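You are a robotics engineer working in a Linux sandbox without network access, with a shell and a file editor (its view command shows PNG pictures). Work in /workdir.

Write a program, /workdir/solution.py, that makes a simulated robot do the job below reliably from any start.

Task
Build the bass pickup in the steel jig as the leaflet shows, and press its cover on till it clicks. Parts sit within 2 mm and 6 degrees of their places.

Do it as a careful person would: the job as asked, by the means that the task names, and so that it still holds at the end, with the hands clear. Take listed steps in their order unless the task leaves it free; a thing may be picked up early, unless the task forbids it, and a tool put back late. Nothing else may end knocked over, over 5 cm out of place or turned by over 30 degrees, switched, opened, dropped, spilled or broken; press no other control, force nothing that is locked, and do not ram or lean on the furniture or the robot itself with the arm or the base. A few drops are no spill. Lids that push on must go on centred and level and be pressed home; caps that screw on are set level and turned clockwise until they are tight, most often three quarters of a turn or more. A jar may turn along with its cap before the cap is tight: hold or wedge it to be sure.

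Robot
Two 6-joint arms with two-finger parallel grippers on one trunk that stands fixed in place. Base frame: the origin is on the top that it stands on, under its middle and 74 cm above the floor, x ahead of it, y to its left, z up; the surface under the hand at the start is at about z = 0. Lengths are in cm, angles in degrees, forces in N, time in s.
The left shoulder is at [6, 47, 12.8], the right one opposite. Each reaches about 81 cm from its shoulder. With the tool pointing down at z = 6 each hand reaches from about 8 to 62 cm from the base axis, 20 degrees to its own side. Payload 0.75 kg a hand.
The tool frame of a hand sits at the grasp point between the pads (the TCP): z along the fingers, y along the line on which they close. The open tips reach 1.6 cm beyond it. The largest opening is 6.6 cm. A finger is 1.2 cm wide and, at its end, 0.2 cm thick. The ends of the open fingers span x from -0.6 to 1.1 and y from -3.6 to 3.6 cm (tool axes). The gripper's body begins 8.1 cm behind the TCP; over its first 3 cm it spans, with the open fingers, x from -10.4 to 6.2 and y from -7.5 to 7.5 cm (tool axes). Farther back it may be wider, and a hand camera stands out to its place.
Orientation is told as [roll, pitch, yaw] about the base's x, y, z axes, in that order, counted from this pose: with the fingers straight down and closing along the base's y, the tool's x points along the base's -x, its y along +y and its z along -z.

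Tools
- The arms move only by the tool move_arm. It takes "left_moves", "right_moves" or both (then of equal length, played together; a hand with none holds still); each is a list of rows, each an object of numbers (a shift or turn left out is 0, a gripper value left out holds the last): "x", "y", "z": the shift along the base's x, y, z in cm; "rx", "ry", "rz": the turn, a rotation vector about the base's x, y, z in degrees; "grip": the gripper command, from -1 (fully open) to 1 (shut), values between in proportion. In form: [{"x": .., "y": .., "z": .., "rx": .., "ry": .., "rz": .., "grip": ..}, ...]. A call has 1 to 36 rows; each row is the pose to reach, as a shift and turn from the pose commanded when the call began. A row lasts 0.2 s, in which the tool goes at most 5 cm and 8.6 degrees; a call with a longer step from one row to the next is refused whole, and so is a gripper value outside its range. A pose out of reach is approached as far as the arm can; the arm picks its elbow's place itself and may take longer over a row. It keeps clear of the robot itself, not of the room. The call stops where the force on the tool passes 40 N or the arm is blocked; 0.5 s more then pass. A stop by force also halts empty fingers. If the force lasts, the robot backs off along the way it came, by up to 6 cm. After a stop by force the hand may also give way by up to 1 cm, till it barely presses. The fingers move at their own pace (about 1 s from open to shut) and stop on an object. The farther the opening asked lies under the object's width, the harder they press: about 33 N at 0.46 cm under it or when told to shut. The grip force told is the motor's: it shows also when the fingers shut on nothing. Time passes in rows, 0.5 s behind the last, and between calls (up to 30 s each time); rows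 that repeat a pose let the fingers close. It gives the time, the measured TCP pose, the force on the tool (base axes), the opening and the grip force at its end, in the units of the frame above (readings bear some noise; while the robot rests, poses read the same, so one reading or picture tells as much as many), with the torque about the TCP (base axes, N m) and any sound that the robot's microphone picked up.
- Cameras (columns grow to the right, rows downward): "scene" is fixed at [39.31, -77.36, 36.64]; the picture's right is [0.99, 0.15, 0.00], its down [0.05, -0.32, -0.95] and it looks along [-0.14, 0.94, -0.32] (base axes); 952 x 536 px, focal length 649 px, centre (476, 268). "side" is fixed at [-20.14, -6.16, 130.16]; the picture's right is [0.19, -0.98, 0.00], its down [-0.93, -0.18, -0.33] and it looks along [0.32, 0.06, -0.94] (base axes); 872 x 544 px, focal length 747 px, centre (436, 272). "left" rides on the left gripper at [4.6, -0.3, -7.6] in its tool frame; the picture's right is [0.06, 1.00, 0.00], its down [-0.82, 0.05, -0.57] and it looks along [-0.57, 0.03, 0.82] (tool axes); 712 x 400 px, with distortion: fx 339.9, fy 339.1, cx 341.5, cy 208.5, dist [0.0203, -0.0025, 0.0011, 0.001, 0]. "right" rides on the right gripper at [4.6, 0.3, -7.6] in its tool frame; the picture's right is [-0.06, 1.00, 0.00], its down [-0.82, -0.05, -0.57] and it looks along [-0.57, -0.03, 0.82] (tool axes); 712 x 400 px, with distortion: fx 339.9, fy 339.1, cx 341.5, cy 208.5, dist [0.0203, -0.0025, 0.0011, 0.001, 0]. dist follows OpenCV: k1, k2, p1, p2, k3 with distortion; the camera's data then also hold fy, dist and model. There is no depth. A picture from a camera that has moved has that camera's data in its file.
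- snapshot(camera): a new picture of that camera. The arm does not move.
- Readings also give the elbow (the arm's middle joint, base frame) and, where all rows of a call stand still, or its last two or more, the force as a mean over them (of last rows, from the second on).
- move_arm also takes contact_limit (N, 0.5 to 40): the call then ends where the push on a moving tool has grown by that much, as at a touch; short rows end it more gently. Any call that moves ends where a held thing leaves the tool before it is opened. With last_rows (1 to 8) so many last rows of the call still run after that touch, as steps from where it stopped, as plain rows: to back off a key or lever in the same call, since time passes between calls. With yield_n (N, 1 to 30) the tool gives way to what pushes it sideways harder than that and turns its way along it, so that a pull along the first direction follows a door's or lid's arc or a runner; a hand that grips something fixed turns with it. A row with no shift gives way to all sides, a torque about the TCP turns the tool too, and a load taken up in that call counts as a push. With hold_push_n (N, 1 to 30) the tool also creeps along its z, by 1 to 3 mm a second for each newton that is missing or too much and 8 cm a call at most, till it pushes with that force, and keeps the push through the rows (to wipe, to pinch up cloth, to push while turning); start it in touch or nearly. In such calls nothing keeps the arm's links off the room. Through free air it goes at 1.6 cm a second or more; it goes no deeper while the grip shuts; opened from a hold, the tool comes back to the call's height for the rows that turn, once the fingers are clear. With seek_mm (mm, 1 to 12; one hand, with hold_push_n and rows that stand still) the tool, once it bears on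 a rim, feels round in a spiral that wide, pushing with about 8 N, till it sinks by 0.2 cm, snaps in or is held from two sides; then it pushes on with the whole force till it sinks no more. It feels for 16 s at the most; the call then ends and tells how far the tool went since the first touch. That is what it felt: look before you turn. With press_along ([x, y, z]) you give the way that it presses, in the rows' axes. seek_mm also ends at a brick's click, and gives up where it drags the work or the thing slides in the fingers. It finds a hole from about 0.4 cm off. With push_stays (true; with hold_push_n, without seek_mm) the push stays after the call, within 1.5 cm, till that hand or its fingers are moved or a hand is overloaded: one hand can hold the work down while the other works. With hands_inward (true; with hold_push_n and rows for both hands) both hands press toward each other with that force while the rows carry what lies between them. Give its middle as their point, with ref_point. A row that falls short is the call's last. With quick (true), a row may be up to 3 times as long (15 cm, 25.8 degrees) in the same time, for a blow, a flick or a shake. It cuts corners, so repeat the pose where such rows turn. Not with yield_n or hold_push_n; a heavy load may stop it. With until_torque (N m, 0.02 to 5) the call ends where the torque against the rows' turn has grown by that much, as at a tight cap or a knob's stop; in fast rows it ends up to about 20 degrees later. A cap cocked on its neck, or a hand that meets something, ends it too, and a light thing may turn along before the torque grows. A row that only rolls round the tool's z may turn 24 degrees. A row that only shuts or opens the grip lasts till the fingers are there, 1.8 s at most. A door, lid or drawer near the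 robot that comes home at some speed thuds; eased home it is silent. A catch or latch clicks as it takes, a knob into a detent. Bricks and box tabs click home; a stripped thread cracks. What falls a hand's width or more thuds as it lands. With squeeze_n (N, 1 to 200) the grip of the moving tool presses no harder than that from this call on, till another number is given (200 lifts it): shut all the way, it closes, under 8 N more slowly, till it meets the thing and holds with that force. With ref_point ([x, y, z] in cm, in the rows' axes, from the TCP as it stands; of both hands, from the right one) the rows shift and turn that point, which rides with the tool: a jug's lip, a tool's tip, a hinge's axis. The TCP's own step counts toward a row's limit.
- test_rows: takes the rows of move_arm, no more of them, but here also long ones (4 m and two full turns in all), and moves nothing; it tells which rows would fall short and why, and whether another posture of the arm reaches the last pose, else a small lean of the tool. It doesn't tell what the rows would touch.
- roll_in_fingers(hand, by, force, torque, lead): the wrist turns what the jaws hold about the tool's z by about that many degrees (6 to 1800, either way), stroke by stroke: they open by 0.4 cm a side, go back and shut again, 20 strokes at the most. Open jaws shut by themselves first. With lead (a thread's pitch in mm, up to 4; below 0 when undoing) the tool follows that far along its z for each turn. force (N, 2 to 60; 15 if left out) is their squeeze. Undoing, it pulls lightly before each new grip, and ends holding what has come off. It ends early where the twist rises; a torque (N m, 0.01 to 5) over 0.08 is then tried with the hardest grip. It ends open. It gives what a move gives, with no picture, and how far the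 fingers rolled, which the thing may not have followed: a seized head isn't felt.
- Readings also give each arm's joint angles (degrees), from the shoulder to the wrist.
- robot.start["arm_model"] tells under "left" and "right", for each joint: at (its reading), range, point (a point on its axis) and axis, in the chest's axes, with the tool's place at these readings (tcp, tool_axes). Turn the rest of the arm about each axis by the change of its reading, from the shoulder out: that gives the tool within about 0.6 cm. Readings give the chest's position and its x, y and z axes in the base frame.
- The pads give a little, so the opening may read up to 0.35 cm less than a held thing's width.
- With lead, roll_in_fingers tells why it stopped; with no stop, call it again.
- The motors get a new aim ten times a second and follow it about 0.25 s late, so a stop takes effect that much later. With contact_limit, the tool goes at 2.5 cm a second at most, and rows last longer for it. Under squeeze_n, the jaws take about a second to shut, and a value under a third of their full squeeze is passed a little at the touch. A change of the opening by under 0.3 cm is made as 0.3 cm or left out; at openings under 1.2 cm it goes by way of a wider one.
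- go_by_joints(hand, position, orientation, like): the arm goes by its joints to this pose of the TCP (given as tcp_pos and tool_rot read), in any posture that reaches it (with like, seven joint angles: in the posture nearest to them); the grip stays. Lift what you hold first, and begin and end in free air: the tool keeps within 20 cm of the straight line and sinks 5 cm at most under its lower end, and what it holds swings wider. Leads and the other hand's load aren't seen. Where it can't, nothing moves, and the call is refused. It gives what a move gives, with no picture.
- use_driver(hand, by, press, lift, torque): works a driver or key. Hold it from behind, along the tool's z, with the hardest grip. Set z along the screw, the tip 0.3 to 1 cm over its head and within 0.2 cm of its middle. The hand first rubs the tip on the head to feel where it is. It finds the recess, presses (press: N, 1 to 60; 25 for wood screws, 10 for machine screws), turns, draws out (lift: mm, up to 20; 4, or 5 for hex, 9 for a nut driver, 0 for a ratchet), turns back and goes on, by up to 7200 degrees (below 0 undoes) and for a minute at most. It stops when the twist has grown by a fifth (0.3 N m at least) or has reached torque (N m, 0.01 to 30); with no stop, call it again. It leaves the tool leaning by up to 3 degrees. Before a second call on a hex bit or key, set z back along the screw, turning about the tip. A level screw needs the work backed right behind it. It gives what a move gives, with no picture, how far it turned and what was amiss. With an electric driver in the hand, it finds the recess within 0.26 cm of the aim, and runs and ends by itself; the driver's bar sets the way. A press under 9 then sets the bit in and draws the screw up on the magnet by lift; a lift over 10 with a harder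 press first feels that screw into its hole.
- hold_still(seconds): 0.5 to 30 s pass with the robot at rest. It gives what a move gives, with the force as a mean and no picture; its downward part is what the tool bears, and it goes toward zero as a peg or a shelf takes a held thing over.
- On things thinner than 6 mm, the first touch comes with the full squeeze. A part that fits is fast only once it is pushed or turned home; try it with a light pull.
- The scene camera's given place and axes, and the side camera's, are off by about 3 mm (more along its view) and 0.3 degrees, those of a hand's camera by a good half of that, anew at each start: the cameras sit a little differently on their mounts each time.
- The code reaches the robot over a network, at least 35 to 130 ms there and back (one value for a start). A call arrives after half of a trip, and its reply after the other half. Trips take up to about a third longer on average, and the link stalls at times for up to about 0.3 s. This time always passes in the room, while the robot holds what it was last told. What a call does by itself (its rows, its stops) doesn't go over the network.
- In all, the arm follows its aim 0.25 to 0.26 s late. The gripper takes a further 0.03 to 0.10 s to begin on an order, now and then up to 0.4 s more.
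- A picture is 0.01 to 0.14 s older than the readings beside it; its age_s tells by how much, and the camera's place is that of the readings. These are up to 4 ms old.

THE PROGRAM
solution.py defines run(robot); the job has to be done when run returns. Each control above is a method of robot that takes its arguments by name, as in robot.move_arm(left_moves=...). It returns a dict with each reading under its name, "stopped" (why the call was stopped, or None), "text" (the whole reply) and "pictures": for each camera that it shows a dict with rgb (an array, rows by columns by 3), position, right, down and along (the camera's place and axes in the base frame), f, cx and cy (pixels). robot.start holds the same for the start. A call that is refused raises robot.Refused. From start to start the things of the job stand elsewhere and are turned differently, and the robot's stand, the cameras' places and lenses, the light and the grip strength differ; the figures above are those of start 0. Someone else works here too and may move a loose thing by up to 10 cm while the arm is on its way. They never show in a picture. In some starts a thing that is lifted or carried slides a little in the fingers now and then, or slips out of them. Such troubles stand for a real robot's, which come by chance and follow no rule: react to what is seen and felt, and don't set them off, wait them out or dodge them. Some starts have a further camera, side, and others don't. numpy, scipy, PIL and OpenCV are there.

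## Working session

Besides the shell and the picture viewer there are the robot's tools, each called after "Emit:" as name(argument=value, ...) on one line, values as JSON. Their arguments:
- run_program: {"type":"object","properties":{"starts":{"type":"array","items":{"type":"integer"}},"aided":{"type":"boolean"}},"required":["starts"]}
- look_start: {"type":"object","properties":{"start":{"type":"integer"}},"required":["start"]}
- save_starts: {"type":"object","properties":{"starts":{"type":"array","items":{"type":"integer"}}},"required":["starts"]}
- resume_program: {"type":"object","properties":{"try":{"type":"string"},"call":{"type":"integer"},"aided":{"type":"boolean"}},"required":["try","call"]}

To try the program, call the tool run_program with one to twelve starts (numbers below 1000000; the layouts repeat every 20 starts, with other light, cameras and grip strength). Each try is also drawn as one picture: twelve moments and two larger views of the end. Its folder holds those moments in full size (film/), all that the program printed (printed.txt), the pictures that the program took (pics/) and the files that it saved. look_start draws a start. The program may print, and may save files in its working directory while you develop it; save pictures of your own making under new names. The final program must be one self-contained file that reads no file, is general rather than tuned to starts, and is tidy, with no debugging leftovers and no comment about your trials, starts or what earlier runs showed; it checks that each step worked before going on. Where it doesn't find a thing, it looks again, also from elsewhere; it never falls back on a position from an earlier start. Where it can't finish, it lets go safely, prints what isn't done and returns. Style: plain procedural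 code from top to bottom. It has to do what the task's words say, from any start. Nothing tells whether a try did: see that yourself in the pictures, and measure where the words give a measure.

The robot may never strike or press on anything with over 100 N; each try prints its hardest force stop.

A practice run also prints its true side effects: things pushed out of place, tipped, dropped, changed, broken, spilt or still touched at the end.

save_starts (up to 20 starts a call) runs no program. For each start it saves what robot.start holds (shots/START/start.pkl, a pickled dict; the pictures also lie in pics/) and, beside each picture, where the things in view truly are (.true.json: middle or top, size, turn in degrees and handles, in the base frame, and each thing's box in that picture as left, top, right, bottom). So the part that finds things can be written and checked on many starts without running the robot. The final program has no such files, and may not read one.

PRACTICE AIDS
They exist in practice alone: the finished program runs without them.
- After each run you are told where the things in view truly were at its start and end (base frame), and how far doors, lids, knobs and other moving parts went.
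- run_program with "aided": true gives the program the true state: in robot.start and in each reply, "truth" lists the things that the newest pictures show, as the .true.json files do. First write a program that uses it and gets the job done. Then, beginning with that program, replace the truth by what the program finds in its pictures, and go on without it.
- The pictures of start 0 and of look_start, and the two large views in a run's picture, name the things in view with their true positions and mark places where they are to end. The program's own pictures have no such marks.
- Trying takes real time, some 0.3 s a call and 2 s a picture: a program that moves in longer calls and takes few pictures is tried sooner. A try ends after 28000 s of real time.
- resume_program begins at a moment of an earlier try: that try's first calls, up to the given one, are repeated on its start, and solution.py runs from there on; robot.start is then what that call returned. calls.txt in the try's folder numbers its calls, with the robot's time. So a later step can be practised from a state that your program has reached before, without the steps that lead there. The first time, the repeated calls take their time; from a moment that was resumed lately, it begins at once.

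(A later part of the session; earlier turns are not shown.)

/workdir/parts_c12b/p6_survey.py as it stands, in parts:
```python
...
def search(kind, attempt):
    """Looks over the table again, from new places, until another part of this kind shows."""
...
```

View /workdir/tmp/v1.png

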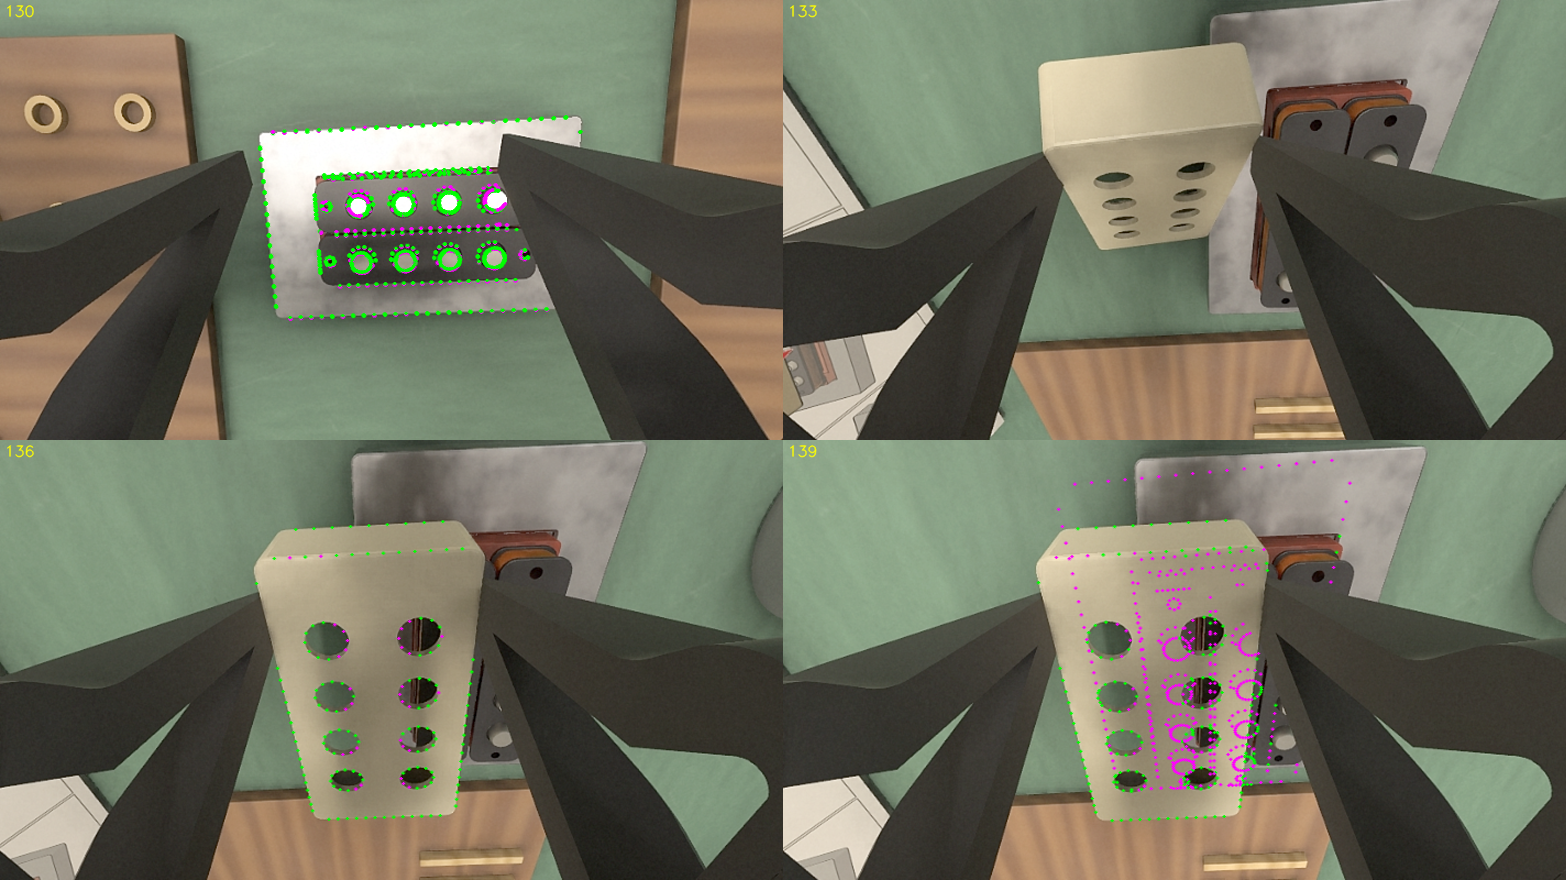

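View /workdir/tmp/v.png

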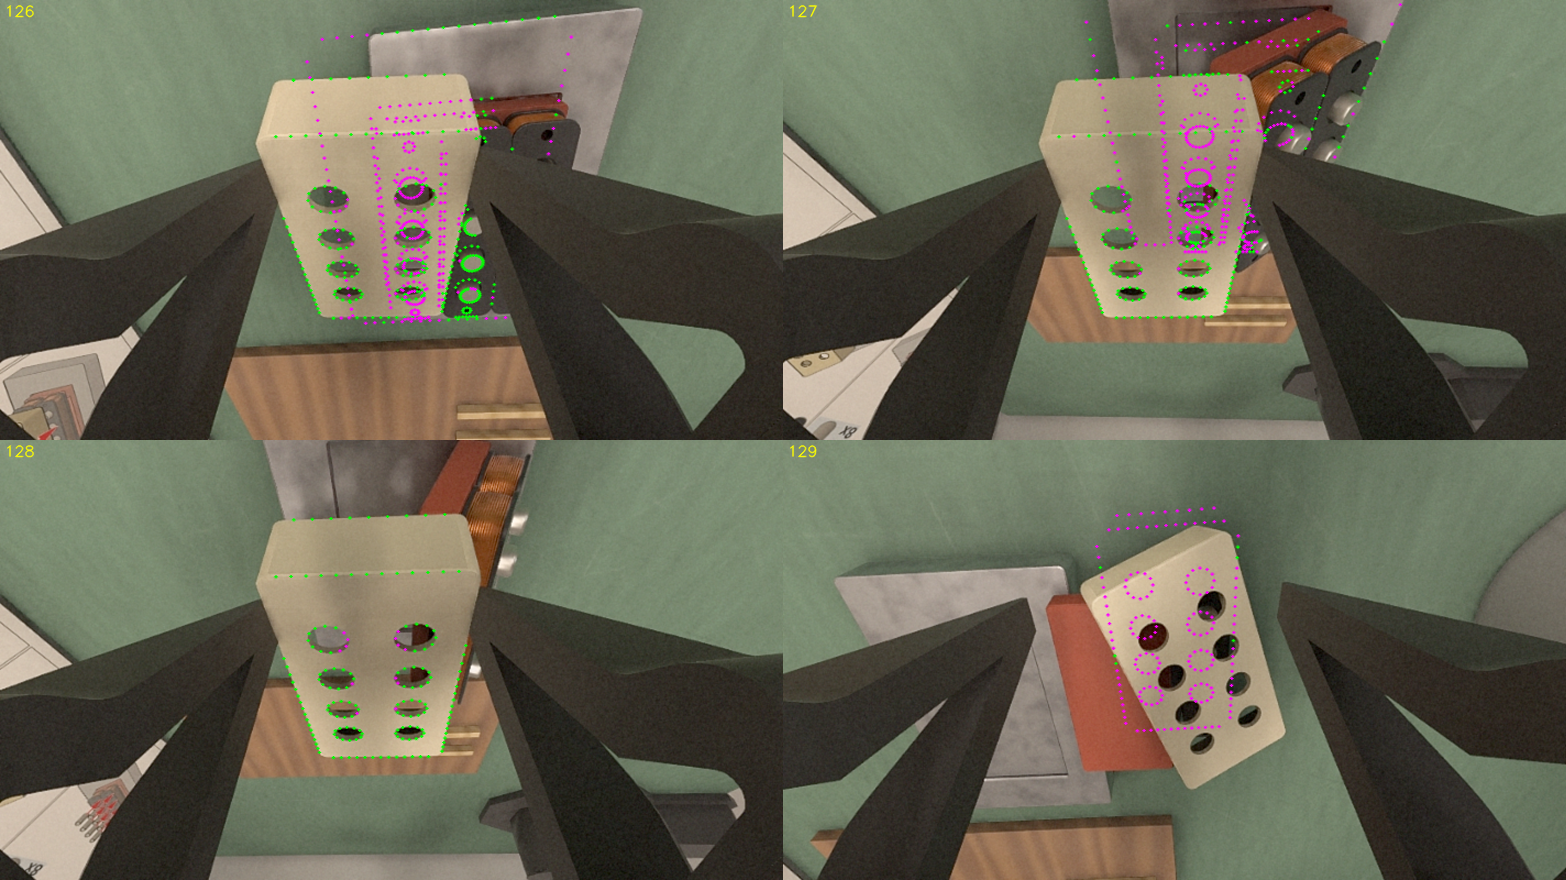

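```bash
cd /workdir; cat > t72.py <<'E'
import glob,re,numpy as np
n=0;cnt={}
for f in sorted(glob.glob('runs/0[3-9]*/log.txt')):
    if int(f[5:8])<35: continue
    kind=None;first=False;n+=1
    for l in open(f):
        if 'PART' in l: kind=l.split()[-2]
        if 'picked' in l: first=True;p0=re.search(r'pinch \[(.*?)\]',l)[1];cnt[kind]=cnt.get(kind,0)+1
        m=re.search(r'held mm \[(.*?)\] deg \[(.*?)\].*pinch \[(.*?)\]',l)
        if m and kind!='pole':
            d=np.array(m[2].split(),float);mm=np.array(m[1].split(),float)
            if abs(d[1])>(5 if first else 3) or abs(mm).max()>2.6: print(f[5:-8],kind,'first' if first else 'later',l.split()[2],mm,d,'pinch',np.array(p0.split(),float),np.array(m[3].split(),float))
            first=False
print(n,cnt)
E
python3 t72.py
```

```text
040_start56 bar first v33 [-3.2  0.   1. ] [ 0.5 -1.7 -0.6] pinch [0.08 0.   0.54] [0.42 0.   0.43]
040_start56 bar later v34 [ 3.9 -0.2  1. ] [ 0.1  0.4 -0.2] pinch [0.08 0.   0.54] [0.02 0.02 0.33]
041_start68 bar later v48 [-1.5 -0.1 -0.4] [ 0.2 -7.3  0. ] pinch [0.02 0.   0.45] [0.22 0.01 0.33]
041_start68 bar later v50 [-0.3  0.1 -0.7] [-0.3  7.7  0.3] pinch [0.02 0.   0.45] [ 0.02 -0.01  0.34]
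041_start77 bar later v36 [ 0.9 -0.2  0.7] [ 0.6 -8.2 -0.3] pinch [-0.07  0.    0.47] [-0.05  0.01  0.15]
042_start0 bar later v53 [ 0.4 -0.1  0.9] [ 0.4 -5.  -0. ] pinch [0.01 0.   0.36] [-0.03 -0.01  0.11]
042_start0 bar later v55 [-0.8  0.   0.3] [-0.1 -8.2 -0.6] pinch [0.01 0.   0.36] [ 0.07 -0.01  0.09]
042_start0 bar later v81 [-1.1  0.5 -1.1] [  0.2 -12.7   0. ] pinch [0.01 0.   0.36] [ 0.18 -0.05 -0.01]
042_start0 bar later v82 [ 1.7 -0.5  1.2] [-0.1 15.5 -0.1] pinch [0.01 0.   0.36] [ 0.04  0.   -0.13]
042_start0 bar later v119 [-0.7 -0.1 -0.8] [-0.1 -5.3 -0.2] pinch [0.08 0.   0.33] [0.18 0.01 0.2 ]
042_start0 bar first v126 [-0.3  0.6 -0.1] [-0.  -7.7 -1.1] pinch [-0.04  0.    0.33] [ 0.04 -0.06  0.34]
042_start0 bar later v128 [-0.6  0.2  0.5] [-0.9  3.5 -0.4] pinch [-0.04  0.    0.33] [-0.06 -0.02  0.23]
042_start0 bar later v170 [-0.7 -0.1 -1. ] [-0.2 -5.8 -0.2] pinch [0.01 0.   0.47] [0.19 0.01 0.25]
042_start0 bar later v175 [-1.4 -0.1 -0.3] [ 0.  -6.4 -0.2] pinch [0.   0.   0.37] [ 0.21 -0.01  0.24]
042_start0 bar later v178 [-1.3 -0.1  0.1] [ 0.3 -6.3 -0.1] pinch [0.   0.   0.37] [ 0.34  0.01 -0.07]
042_start0 bar later v181 [ 3.8 -0.3  2.7] [-0.6 10.2  1.1] pinch [0.   0.   0.37] [-0.02  0.05 -0.42]
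042_start0 bar later v182 [-3.1  0.4 -3.1] [-0.2 -4.9 -0.2] pinch [0.   0.   0.37] [ 0.28  0.02 -0.13]
042_start0 bar later v192 [-1.8 -0.1  0. ] [-0.1 -6.6 -0.1] pinch [-0.02  0.    0.58] [0.26 0.01 0.25]
042_start0 bar first v197 [-0.1  0.   0.2] [-0.2 -7.  -0.4] pinch [0.07 0.   0.42] [ 0.13 -0.01  0.4 ]
042_start0 bar later v201 [-0.6 -0.1  0.1] [ 0.5 -3.5  0.1] pinch [0.07 0.   0.42] [0.19 0.   0.03]
042_start0 bar later v203 [0.1 0.3 0.5] [-0.9 -8.9  0.3] pinch [0.07 0.   0.42] [ 0.21 -0.03 -0.1 ]
042_start0 bar later v204 [3.1 0.1 0.4] [  0.2 -13.5   0.4] pinch [0.07 0.   0.42] [-0.13 -0.04 -0.11]
042_start0 bar later v205 [-0.4  0.3  0.8] [ 1.6 -5.2  0.4] pinch [0.07 0.   0.42] [-0.11 -0.07 -0.18]
042_start0 bar later v216 [-1.8  0.   0.5] [-0.4 -4.1 -0.2] pinch [-0.03  0.    0.36] [ 0.2  -0.   -0.03]
042_start1 bar later v47 [ 0.6 -0.  -0.2] [  0.3 -11.3  -0.3] pinch [-0.08  0.    0.44] [-0.06  0.    0.45]
042_start1 bar later v48 [1.3 0.1 1.5] [-0.4 -9.2 -0.1] pinch [-0.08  0.    0.44] [-0.14 -0.    0.33]
042_start1 bar later v80 [1.7 0.  1.2] [ 0.1 -8.   0.1] pinch [-0.    0.    0.38] [-0.09 -0.02  0.13]
042_start1 bar later v81 [ 0.2 -0.1  1.4] [ 0.2 -4.   0.1] pinch [-0.    0.    0.38] [-0.11 -0.01  0.  ]
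042_start1 bar first v118 [ 1.4 -0.1  2. ] [ 0.4 -9.1  0.6] pinch [-0.03  0.    0.45] [-0.13  0.01  0.27]
042_start1 bar later v120 [ 0.8 -0.1  1.7] [  0.9 -12.4  -0.5] pinch [-0.03  0.    0.45] [-0.09 -0.01  0.03]
042_start1 bar first v123 [0.3 0.  3.1] [ 0.5  7.1 -0.7] pinch [-0.02  0.    0.52] [-0.08 -0.    0.2 ]
042_start1 bar later v124 [-2.8  0.1  2.5] [ 0.4 -8.7  0.7] pinch [-0.02  0.    0.52] [ 0.19 -0.02 -0.08]
042_start1 bar first v129 [7.3 0.3 2.5] [-0.4 -0.3 -0.3] pinch [0.05 0.   0.45] [-0.67 -0.04  0.2 ]
042_start1 bar later v130 [-1.5 -0.2  0. ] [-0.1 -8.  -0.2] pinch [0.05 0.   0.45] [-0.49 -0.02  0.27]
042_start1 bar later v131 [-6.9 -0.1  1.9] [0.8 0.  0.4] pinch [0.05 0.   0.45] [ 0.2  -0.01  0.08]
042_start1 bar later v132 [-1.   0.1  3.2] [ 0.1  2.  -0.2] pinch [0.05 0.   0.45] [ 0.3  -0.01 -0.23]
042_start1 bar later v138 [-4.4  0.  -1.1] [ 0.5 10.2 -0.2] pinch [-0.04  0.    0.64] [0.22 0.01 0.7 ]
042_start1 bar later v139 [ 3.3 -0.   2.3] [ 0.1  0.5 -0.2] pinch [-0.04  0.    0.64] [-0.11  0.01  0.46]
042_start1 bar later v142 [4.7 0.1 3.7] [  0.  -13.1   0.8] pinch [-0.04  0.    0.64] [-0.55  0.    0.08]
042_start1 bar later v143 [-3.7  0.2  0.5] [ 1.  -6.  -0.3] pinch [-0.04  0.    0.64] [-0.18 -0.01  0.05]
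042_start1 bar later v151 [-0.   0.1 -0.2] [-0.4 -6.9 -0.3] pinch [0.01 0.   0.51] [ 0.01 -0.01  0.44]
042_start5 bar later v53 [ 1.2 -0.1  1.1] [  0.4 -14.7  -0.2] pinch [-0.08  0.    0.55] [-0.1   0.01  0.32]
042_start5 bar later v57 [-0.1  0.  -0.9] [-0.3 -7.6 -0.5] pinch [-0.08  0.    0.55] [-0.14 -0.01  0.33]
042_start5 bar later v91 [ 0.4 -0.2 -0.3] [ 0.1 -7.5  1. ] pinch [-0.05  0.    0.64] [ 0.06 -0.03  0.46]
042_start5 bar later v93 [ 0.8 -0.4 -1.1] [-0.1 -8.1 -0.4] pinch [-0.05  0.    0.64] [ 0.06 -0.    0.54]
042_start5 bar later v100 [-0.3  0.   1. ] [0.  7.3 0.1] pinch [-0.05  0.    0.64] [ 0.01 -0.02  0.48]
042_start5 bar later v102 [-1.   0.3  0.9] [ -0.2 -10.9  -0. ] pinch [-0.05  0.    0.64] [ 0.02 -0.02  0.29]
042_start5 bar later v113 [ 1.1  0.2 -0.1] [-0.1  6.3  0.1] pinch [-0.05  0.    0.64] [-0.13 -0.03  0.4 ]
042_start5 bar later v122 [-0.7  0.  -0.1] [ 0.  -5.6 -0.2] pinch [-0.03  0.    0.35] [ 0.09 -0.    0.25]
042_start5 bar later v150 [-1.5 -0.8 -2.2] [  0.2 -13.7   0.7] pinch [0.05 0.   0.36] [0.45 0.08 0.2 ]
042_start5 bar later v152 [-1.4  1.   4.1] [ 0.8  9.4 -1.7] pinch [0.05 0.   0.36] [ 0.58  0.01 -0.18]
042_start5 bar later v153 [ 0.6 -0.   0.2] [ 0.2 -8.7 -0.3] pinch [0.05 0.   0.36] [ 0.48  0.02 -0.28]
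042_start5 bar later v160 [-1.7  0.1 -0.9] [-0.8 -6.5 -0.5] pinch [0.02 0.   0.43] [0.27 0.01 0.17]
042_start5 bar later v161 [ 1.8 -0.2  0.9] [-0.9  6.4  0.4] pinch [0.02 0.   0.43] [0.08 0.02 0.08]
042_start5 bar later v169 [-2.7 -0.4  3.2] [0.2 1.1 0.3] pinch [0.02 0.   0.43] [ 0.34  0.04 -0.18]
042_start5 bar later v172 [-2.1 -0.1  0.5] [ 0.2 -3.5 -0.3] pinch [0.02 0.   0.43] [ 0.72  0.06 -0.43]
042_start5 bar later v173 [-0.5 -0.   0.5] [ 0.2 -3.7 -0.3] pinch [0.02 0.   0.43] [ 0.73  0.06 -0.53]
042_start5 bar later v182 [-0.9  0.  -1.6] [-0.4 -7.2 -0.3] pinch [0.01 0.   0.35] [0.25 0.02 0.07]
042_start5 bar later v185 [ 0.2 -0.8  1.1] [ 0.9 -8.   0.3] pinch [0.01 0.   0.35] [ 0.29  0.07 -0.27]
042_start5 bar later v194 [ 0.2  0.  -1.3] [-0.2 -3.9 -0.1] pinch [0.01 0.   0.43] [-0.04 -0.01  0.48]
042_start5 bar later v237 [-1.1  0.  -0.8] [-0.2 -6.7 -0.5] pinch [0.09 0.   0.52] [0.37 0.02 0.05]
042_start9 bar first v56 [-3.7 -0.5 -3. ] [ 0.8 -5.3  0.6] pinch [-0.02  0.    0.46] [0.42 0.05 0.72]
042_start9 bar later v59 [ 4.5 -0.1 -1.1] [0.3 1.4 0.1] pinch [-0.02  0.    0.46] [-0.01  0.05  0.66]
042_start9 bar later v60 [-5.9  0.2  2.5] [ 0.2 -4.3  0.3] pinch [-0.02  0.    0.46] [0.61 0.03 0.36]
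042_start9 bar later v66 [0.4 0.5 3.5] [ 0.  14.3 -0.9] pinch [-0.02  0.    0.46] [ 0.45 -0.   -0.33]
042_start9 bar later v68 [0.5 0.6 0.6] [-0.4 15.5 -0.8] pinch [-0.02  0.    0.46] [ 0.49 -0.05 -0.36]
047_start104 plate first v30 [ 0.6 -0.1 -3.9] [ 1.8  4.  -0.5] pinch [-3.9   0.    0.47] [-4.01 -0.    0.58]
047_start106 bar later v45 [ 0.4 -0.1 -1.2] [ 0.3 -6.   0.3] pinch [-0.04  0.    0.55] [-0.03 -0.    0.46]
047_start109 bar first v38 [-0.7  0.1  2.7] [ 0.3 -1.2  0.1] pinch [-0.06  0.    0.49] [ 0.02 -0.01  0.22]
048_start115 bar later v41 [-0.9 -0.   0.2] [ 0.3 -5.6 -0.4] pinch [0.08 0.   0.5 ] [0.26 0.   0.34]
048_start115 bar later v42 [1.7 0.1 0.3] [-0.3  5.5 -0.1] pinch [0.08 0.   0.5 ] [ 0.06 -0.01  0.32]
050_start41 bar later v34 [1.2 0.1 1. ] [-0.  -7.2  0.4] pinch [-0.06  0.    0.51] [-0.09 -0.01  0.31]
056_start150 coil later v52 [-0.6  0.  -1.1] [-0.1  3.5  0.2] pinch [-1.01  0.    0.98] [-0.99  0.01  0.91]
056_start151 cover first v126 [ -5.9  -0.  -11.7] [ 1.3 17.5 -1. ] pinch [-3.17  0.    1.41] [-3.23  0.01  1.69]
87 {'plate': 92, 'bar': 195, 'coil': 194, 'pole': 543, 'cover': 85}
```

```bash
cd /workdir; ls; wc -l parts/*; cat parts/p5*.py
```

```text
__pycache__
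ba.py
build.py
cr.py
dbg.py
dev.py
dev_wrapper.py
e1.py
e2.py
e3.py
e4.py
e5.py
e6.py
ed.py
ev.py
exp1.py
harness.py
kin.py
kin0.py
lf.sh
lg.py
models.py
mont.py
mot.py
parts
parts_c11
parts_c12
parts_c12b
parts_c5
parts_c8
parts_c9
parts_old
pics
plot.py
prog.py
runs
shots
sm.py
solution.py
st.py
start0
sv.py
t1.py
t10.py
t11.py
t12.py
t13.py
t14.py
t15.py
t16.py
t17.py
t18.py
t19.py
t2.py
t20.py
t21.py
t22.py
t23.py
t24.py
t25.py
t26.py
t27.py
t28.py
t29.py
t3.py
t30.py
t31.py
t32.py
t33.py
t34.py
t35.py
t36.py
t37.py
t38.py
t39.py
t4.py
t40.py
t41.py
t42.py
t43.py
t44.py
t45.py
t46.py
t47.py
t48.py
t49.py
t5.py
t50.py
t51.py
t52.py
t53.py
t54.py
t55.py
t56.py
t57.py
t58.py
t59.py
t6.py
t60.py
t61.py
t62.py
t63.py
t64.py
t65.py
t66.py
t67.py
t68.py
t69.py
t7.py
t70.py
t71.py
t72.py
t8.py
t9.py
tmp
vis.py
x_dip.py
  185 parts/p1_geometry.py
  199 parts/p2_motion.py
  317 parts/p3_vision.py
  308 parts/p4_finder.py
  246 parts/p5_planning.py
   97 parts/p6_survey.py
  615 parts/p7_build.py
 1967 total
# ---------------------------------------------------------------- planning

GRIP_DEPTH = {"plate": 0.45, "bar": 0.36, "coil": 0.4, "upright coil": 0.8, "upturned coil": 0.8, "pole": 0.55,
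              "lying pole": 0.72, "cover": 0.9}
# The places along a part at which it may be pinched, with the cost of each.
GRIP_SPOTS = {"plate": {-4.0: 0, 4.0: 0.5}, "bar": {0.0: 0, -0.8: 0.8, 0.8: 0.8},
              "coil": {-1.0: 0, 0.5: 0.2, -2.5: 0.5, 2.5: 0.9}, "upright coil": {0.0: 0, -2.0: 0.3, 2.0: 0.3},
              "upturned coil": {3.5: 0, 0.0: 0.1, -2.0: 0.3}, "pole": {0.0: 0},
              "lying pole": {0.0: 0, -0.3: 0.2, 0.3: 0.2, -0.55: 0.5, 0.55: 0.5},
              "cover": {-3.2: 0, -1.0: 1.0, 1.0: 1.2, 3.2: 1.2}}
GAP_TO_TAKE, GAP_TO_LET_GO = 1.1, 0.5
# A part that has to be raised on its end is taken at this spot, with the hand leaning far over.
RAISING_SPOT, RAISING_PITCH = {"lying pole": 0.0, "upturned coil": 3.5}, 36
PITCHES = {"pole": [*range(-32, 33, 8), 36, 40], **dict.fromkeys(RAISING_SPOT, [-24, -12, 0, 12, 24, RAISING_PITCH])}
DETOUR = 4
POCKET_FLOOR = 1.75


def work_pose():
    """The frame of the work: the jig's, but for how the base plate sits in the play of its pocket."""
    return jig_pose() @ state["offset"]


def seat_of(kind, number):
    """Where a part belongs, in the frame of the work."""
    x, y, z = {"plate": (0, 0, 0), "bar": (0, ROWS[number % 2], FLOOR), "coil": (0, ROWS[number % 2], LEDGE + 0.1),
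               "pole": (HOLES[number % 4], ROWS[number // 4], LEDGE), "cover": (0, 0, 0.25)}[kind]
    return shift(x, y, POCKET_FLOOR + z)


def gripper_points(opening):
    """Points on the fingers, and on the rest of the gripper, in the tool frame."""
    up, across, outer, side = grid([0, 0.4, 0.8, 1.3, 2, 3, 4.5], [0, 0.5, 1], [0, 1], [1, -1])
    fingers = np.c_[(1 - across) * (TIP_BACK[0] - 0.42 * up) + across * (TIP_FRONT[0] + 0.2 * up),
                    side * (opening / 2 + outer * (0.22 + 0.42 * up)), 1.6 - up]
    corners = ((2.9, opening / 2 + 3.2, -4), (-2.5, opening / 2 + 3.2, -4), (3, 7.5, -8.1), (-4.3, 7.5, -8.1),
               (-7, 5, -8.6), (-10.5, 4, -9.1), (-11.4, 4, -11.8), (5.3, 2.5, -7.4), (6.2, 2.5, -8.7),
               (4, 3, -23), (-4, 3, -23))
    return fingers, np.array([(x, y, z) for x, half, z in corners for y in np.linspace(-half, half, int(half) + 1)])


def obstacles(skip=None):
    """Everything on the table but one thing, as poses with boxes."""
    boxes = [(pose, block(0, 0, *half - 0.25, -1, BOARD)) for pose, half in state["boards"]]
    if "jig" in state:
        boxes.append((jig_pose(), block(0, 0, 7.2, 4.5, -1, 2)))
    posed = [(thing["kind"], thing["pose"]) for thing in state["things"] if thing is not skip]
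    for kind, pose in posed + [(kind, work_pose() @ seat_of(kind, number)) for kind, number in state["built"]]:
        boxes += [(pose, box) for box in MODELS[kind]["blocks"]]
    return boxes


def before_leaflet(points):
    return (state["leaflet"][0] + LEAFLET_LEAN * points[..., 2] - points[..., 0]) / np.hypot(1, LEAFLET_LEAN)


def room_at(points, skip=None, reach=2):
    """How far points are from the things on the table, as far as that is within reach."""
    beside = np.maximum(state["leaflet"][1] - points[..., 1], points[..., 1] - state["leaflet"][2])
    room = np.minimum(np.maximum(before_leaflet(points), beside) - 0.5, np.hypot(points[..., 0], points[..., 1]) - 5.5)
    low, high = points.reshape(-1, 3).min(0), points.reshape(-1, 3).max(0)
    for pose, box in obstacles(skip):
        corners = apply(pose, block_corners(np.array(box)))
        if np.all(corners.min(0) < high + reach) and np.all(corners.max(0) > low - reach):
            local = apply(invert(pose), points)
            room = np.minimum(room, np.maximum(box[:3] - local, local - box[3:]).max(-1))
    return room


def room_around(tools, opening, skip=None):
    """How much free room the gripper has at each of some poses."""
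    fingers, rest = gripper_points(opening)
    points = apply(tools, np.vstack([fingers, rest]))
    room = np.minimum(points[..., 2], room_at(points, skip))
    return np.minimum(room[..., :len(fingers)].min(-1), room[..., len(fingers):].min(-1) - 0.7)


def room_at_foot(hand, q, opening):
    """How far the gripper stays from the zone round its arm's foot that the robot keeps clear."""
    room, folded = np.full(len(q), np.inf), q[:, 2] > 132
    points = apply(forward(hand, q[folded]), np.vstack(gripper_points(opening)))
    radius, height = np.hypot(points[..., 0] - 6, points[..., 1] - 47 * SIDE[hand]), points[..., 2]
    room[folded] = np.minimum(np.maximum(radius - 10.8, height - 8.4), np.maximum(radius - 4.3, height - 15)).min(-1)
    return room


def posture_cost(hand, tools, opening=WIDEST):
    """Grows as the arm nears its limits at a pose or just above it, and is endless beyond them."""
    cost = 0
    for lift in (0, 2.5):
        q = joints_for(hand, shift(z=lift) @ tools)
        room = (np.minimum(q - JOINT_LOW, JOINT_HIGH - q) / [2.5, 8, 28, 20, 8, 10])
        at_foot = (room_at_foot(hand, q * (room.min(-1, keepdims=True) > 0), opening) + 0.3) / 2.2
        strain = (np.clip(1 - np.c_[room, at_foot], 0, 1) ** 2) @ [1, 1, 1, 1, 1, 1, 4]
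        cost = cost + np.where((room.min(-1) > 0) & (at_foot > 0), strain, np.inf)
        for refused in arms[hand]["refused"]:
            cost = cost + 3 * np.exp(-np.square((q - refused) / [8, 10, 10, 20, 12, 30]).sum(-1))
    return cost


def crowding_cost(room):
    return np.where(room > 0.06, np.clip(1 - room / 0.7, 0, 1) ** 2 * 2, np.inf)


def spins(kind):
    return np.arange(0, 360, 15 if kind == "pole" else 180)


def grasp_pose(kind, spin, spot, pitch, roll):
    """The tool's pose in the frame of the part that it pinches."""
    height = (SIZE[kind][2] - GRIP_DEPTH[kind]
              + 0.35 * (abs(np.sin(np.radians(pitch))) - SIZE[kind][1] * abs(np.sin(np.radians(roll)))))
    return turn(2, spin) @ shift(spot, 0, height) @ turn(0, roll) @ turn(1, pitch) @ TOOL_DOWN @ shift(*-PINCH)


def plan_placing(hand, kind, grasp, seat, skip=None):
    """The cost of the best way to bring a held part to its seat, and the turn of the part about the seat for it."""
    spin, lean = grid(spins(kind), [0] if kind == "pole" else [0, 2.5, 5])
    level = shift(*-seat[:3, 3]) @ seat
    turns = invert(level) @ turn(1, lean) @ level @ turn(2, spin)
    tools = seat @ turns @ grasp
    room = room_around(shift(z=0.7) @ tools, SIZE[kind][1] + GAP_TO_LET_GO, skip)
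    cost = posture_cost(hand, tools) + 0.3 * crowding_cost(room) + (lean / 3.5) ** 2
    if kind == "pole":
        cost += 0.4 * (tools[:, :3, 1] @ seat[:3, 0]) ** 2
    return cost.min(), turns[cost.argmin()]


def ways_to_hold(kind, seat, skip=None):
    """For each hand, spot and pitch: the cost of holding a part so, and that of bringing it to its seat so."""
    ways = {}
    for hand in SIDE:
        for spot, cost in GRIP_SPOTS[kind].items():
            for pitch in PITCHES.get(kind, range(-32, 33, 8)):
                holding = cost + ((pitch - (8 if kind == "pole" else 2)) / 26) ** 2
                if kind in NEEDED:
                    placing = plan_placing(hand, kind, grasp_pose(kind, 0, spot, pitch, 0), seat, skip)[0]
                    ways[hand, spot, pitch] = holding, placing
                elif pitch != RAISING_PITCH or spot == RAISING_SPOT[kind]:
                    ways[hand, spot, pitch] = -1.5 if pitch == RAISING_PITCH else holding, 0
    return ways


def plan_grasp(thing, seat, keep=None):
    """The best hand, grasp and opening for taking a thing. A kept plan is left only for a much better one.

    A grasp that does not get the part to its seat costs the detour of putting it down and taking it anew.
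    """
    kind, plans = thing["kind"], []
    ways = ways_to_hold(kind, seat, thing)
    detour = min(placing for _, placing in ways.values()) + DETOUR
    openings = np.minimum(SIZE[kind][1] + np.array([GAP_TO_TAKE, 0.6, 0]), WIDEST)
    for hand in SIDE:
        options = np.array([(*way[1:], holding + min(placing, detour))
                            for way, (holding, placing) in ways.items() if way[0] == hand])
        spin, option, roll = grid(spins(kind), range(len(options)), [0] if "pole" in kind else range(-20, 21, 5))
        spot, pitch, cost = options[option].T
        grasps = grasp_pose(kind, spin, spot, pitch, roll)
        tools = thing["pose"] @ grasps
        wide, narrow, shut = (room_around(tools, opening, thing) for opening in openings)
        crowding = np.array([crowding_cost(np.minimum(wide, shut)), crowding_cost(np.minimum(narrow, shut)) + 1.5])
        cost = (cost + (roll / 6.5) ** 2 + crowding.min(0) + posture_cost(hand, tools, openings[0])
                + 0.4 * (hand != state["working"]) + 0.5 * (tools[:, 1, 3] * SIDE[hand] < -20))
        if keep and keep[0] == hand:
            cost -= 0.8 * np.exp(-(np.linalg.norm(to_twist(invert(keep[1]) @ tools)[:, 3:], axis=1) / 0.25) ** 2)
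        best = cost.argmin()
        plans.append((cost[best], hand, grasps[best], openings[crowding[:, best].argmin()]))
    cost, *plan = min(plans, key=lambda plan: plan[0])
    if not np.isfinite(cost):
        raise Trouble("neither hand can take the %s where it lies" % kind)
    return plan


def holding_cost(kind, hand, tools):
    """The cost of having a hand at each of some poses by a part on the table."""
    cost = np.where(tools[:, 1, 3] * SIDE[hand] > -18, posture_cost(hand, tools), np.inf)
    near = np.isfinite(cost)
    if near.any():
        cost[near] += crowding_cost(room_around(shift(z=0.3) @ tools[near], SIZE[kind][1] + GAP_TO_TAKE) - 0.3)
    return cost


def clear_place(hand, kind, grasp, later=None):
    """The best pose on the bare table for a held part, if it is to be taken again with a later hand and grasp."""
    x, y, yaw = grid(np.arange(9, 50, 2.0), np.arange(-40, 44, 2.0), np.arange(0, 360, 30))
    poses, here = shift(x, y) @ turn(2, yaw), tool_now(hand)
    underside = np.stack(grid(np.linspace(-0.5, 0.5, 7), [-0.5, 0, 0.5], [0]), 1) * SIZE[kind]
    room = room_at(apply(poses, underside), reach=99).min(-1)
    cost = np.clip(1 - room / 4, 0, 1) + np.hypot(x - here[0, 3], y - here[1, 3]) / 30
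    poses, cost = (values[on_table(x, y) & (room > 1.3)] for values in (poses, cost))
    cost += holding_cost(kind, hand, poses @ grasp)
    poses, cost = (values[np.isfinite(cost)] for values in (poses, cost))
    if not len(cost):
        raise Trouble("there is no room to put the %s down" % kind)
    if later:
        taking = [holding_cost(kind, later[0], poses @ spin @ later[1]) for spin in turn(2, [0, 180])]
        cost += np.min(taking, 0).clip(0, 12)
    return poses[cost.argmin()]


def raised(tools, points):
    """The poses lifted until the gripper and its load pass over the table's things and clear of the leaflet."""
    tops = [apply(pose, block_corners(np.array(box)))[:, 2].max() for pose, box in obstacles()]
    points = apply(tools, points)
    lift = np.maximum(max(tops + [3.4]) + 1 - points[..., 2],
                      (1.2 - before_leaflet(points)) * np.hypot(1, LEAFLET_LEAN) / LEAFLET_LEAN)
    return shift(z=np.clip(lift.max(-1), 0, 22)) @ tools


def within_limits(q):
    return np.clip(q, JOINT_LOW, JOINT_HIGH)


def steps_up(low, high):
    """The poses on the way from a low pose up to a high one."""
    rise = (high - low)[:3, 3]
    return [shift(*rise * share) @ low for share in (0.15, 0.5, 0.85) if rise[2] > 0.5]


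def travel(hand, goal, opening=None, load=None):
    """Lifts the tool, takes it across by its joints and lowers it to a pose."""
    points = np.vstack(gripper_points(max(opening or 0, read_opening(hand))) + (() if load is None else (load,)))
    start = tool_now(hand)
    ends = within_limits(joints_for(hand, raised(np.array([start, goal]), points)))
    length = np.linalg.norm(to_twist(invert(start) @ goal)[:3])
    count = int(max(length / 3.8, abs(ends[1] - ends[0]).max() / 6)) + 2
    across = raised(tool_pose(hand, np.linspace(*ends, count + 1)), points)
    path = joints_for(hand, np.array([*steps_up(start, across[0]), *across, *steps_up(goal, across[-1])[::-1], goal]))
    follow(hand, within_limits(path), opening, learn=0.3)


def viewpoint(x, y, z, pitch, yaw=0):
    return shift(x, y, z) @ turn(2, yaw) @ turn(1, pitch) @ TOOL_DOWN


def park(hand):
    travel(hand, viewpoint(20, 41 * SIDE[hand], 22, 20))


def take_turn(hand):
    """Makes room for one hand by parking the other."""
    if state["working"] != hand:
        park(state["working"])
    state["working"] = hand
```

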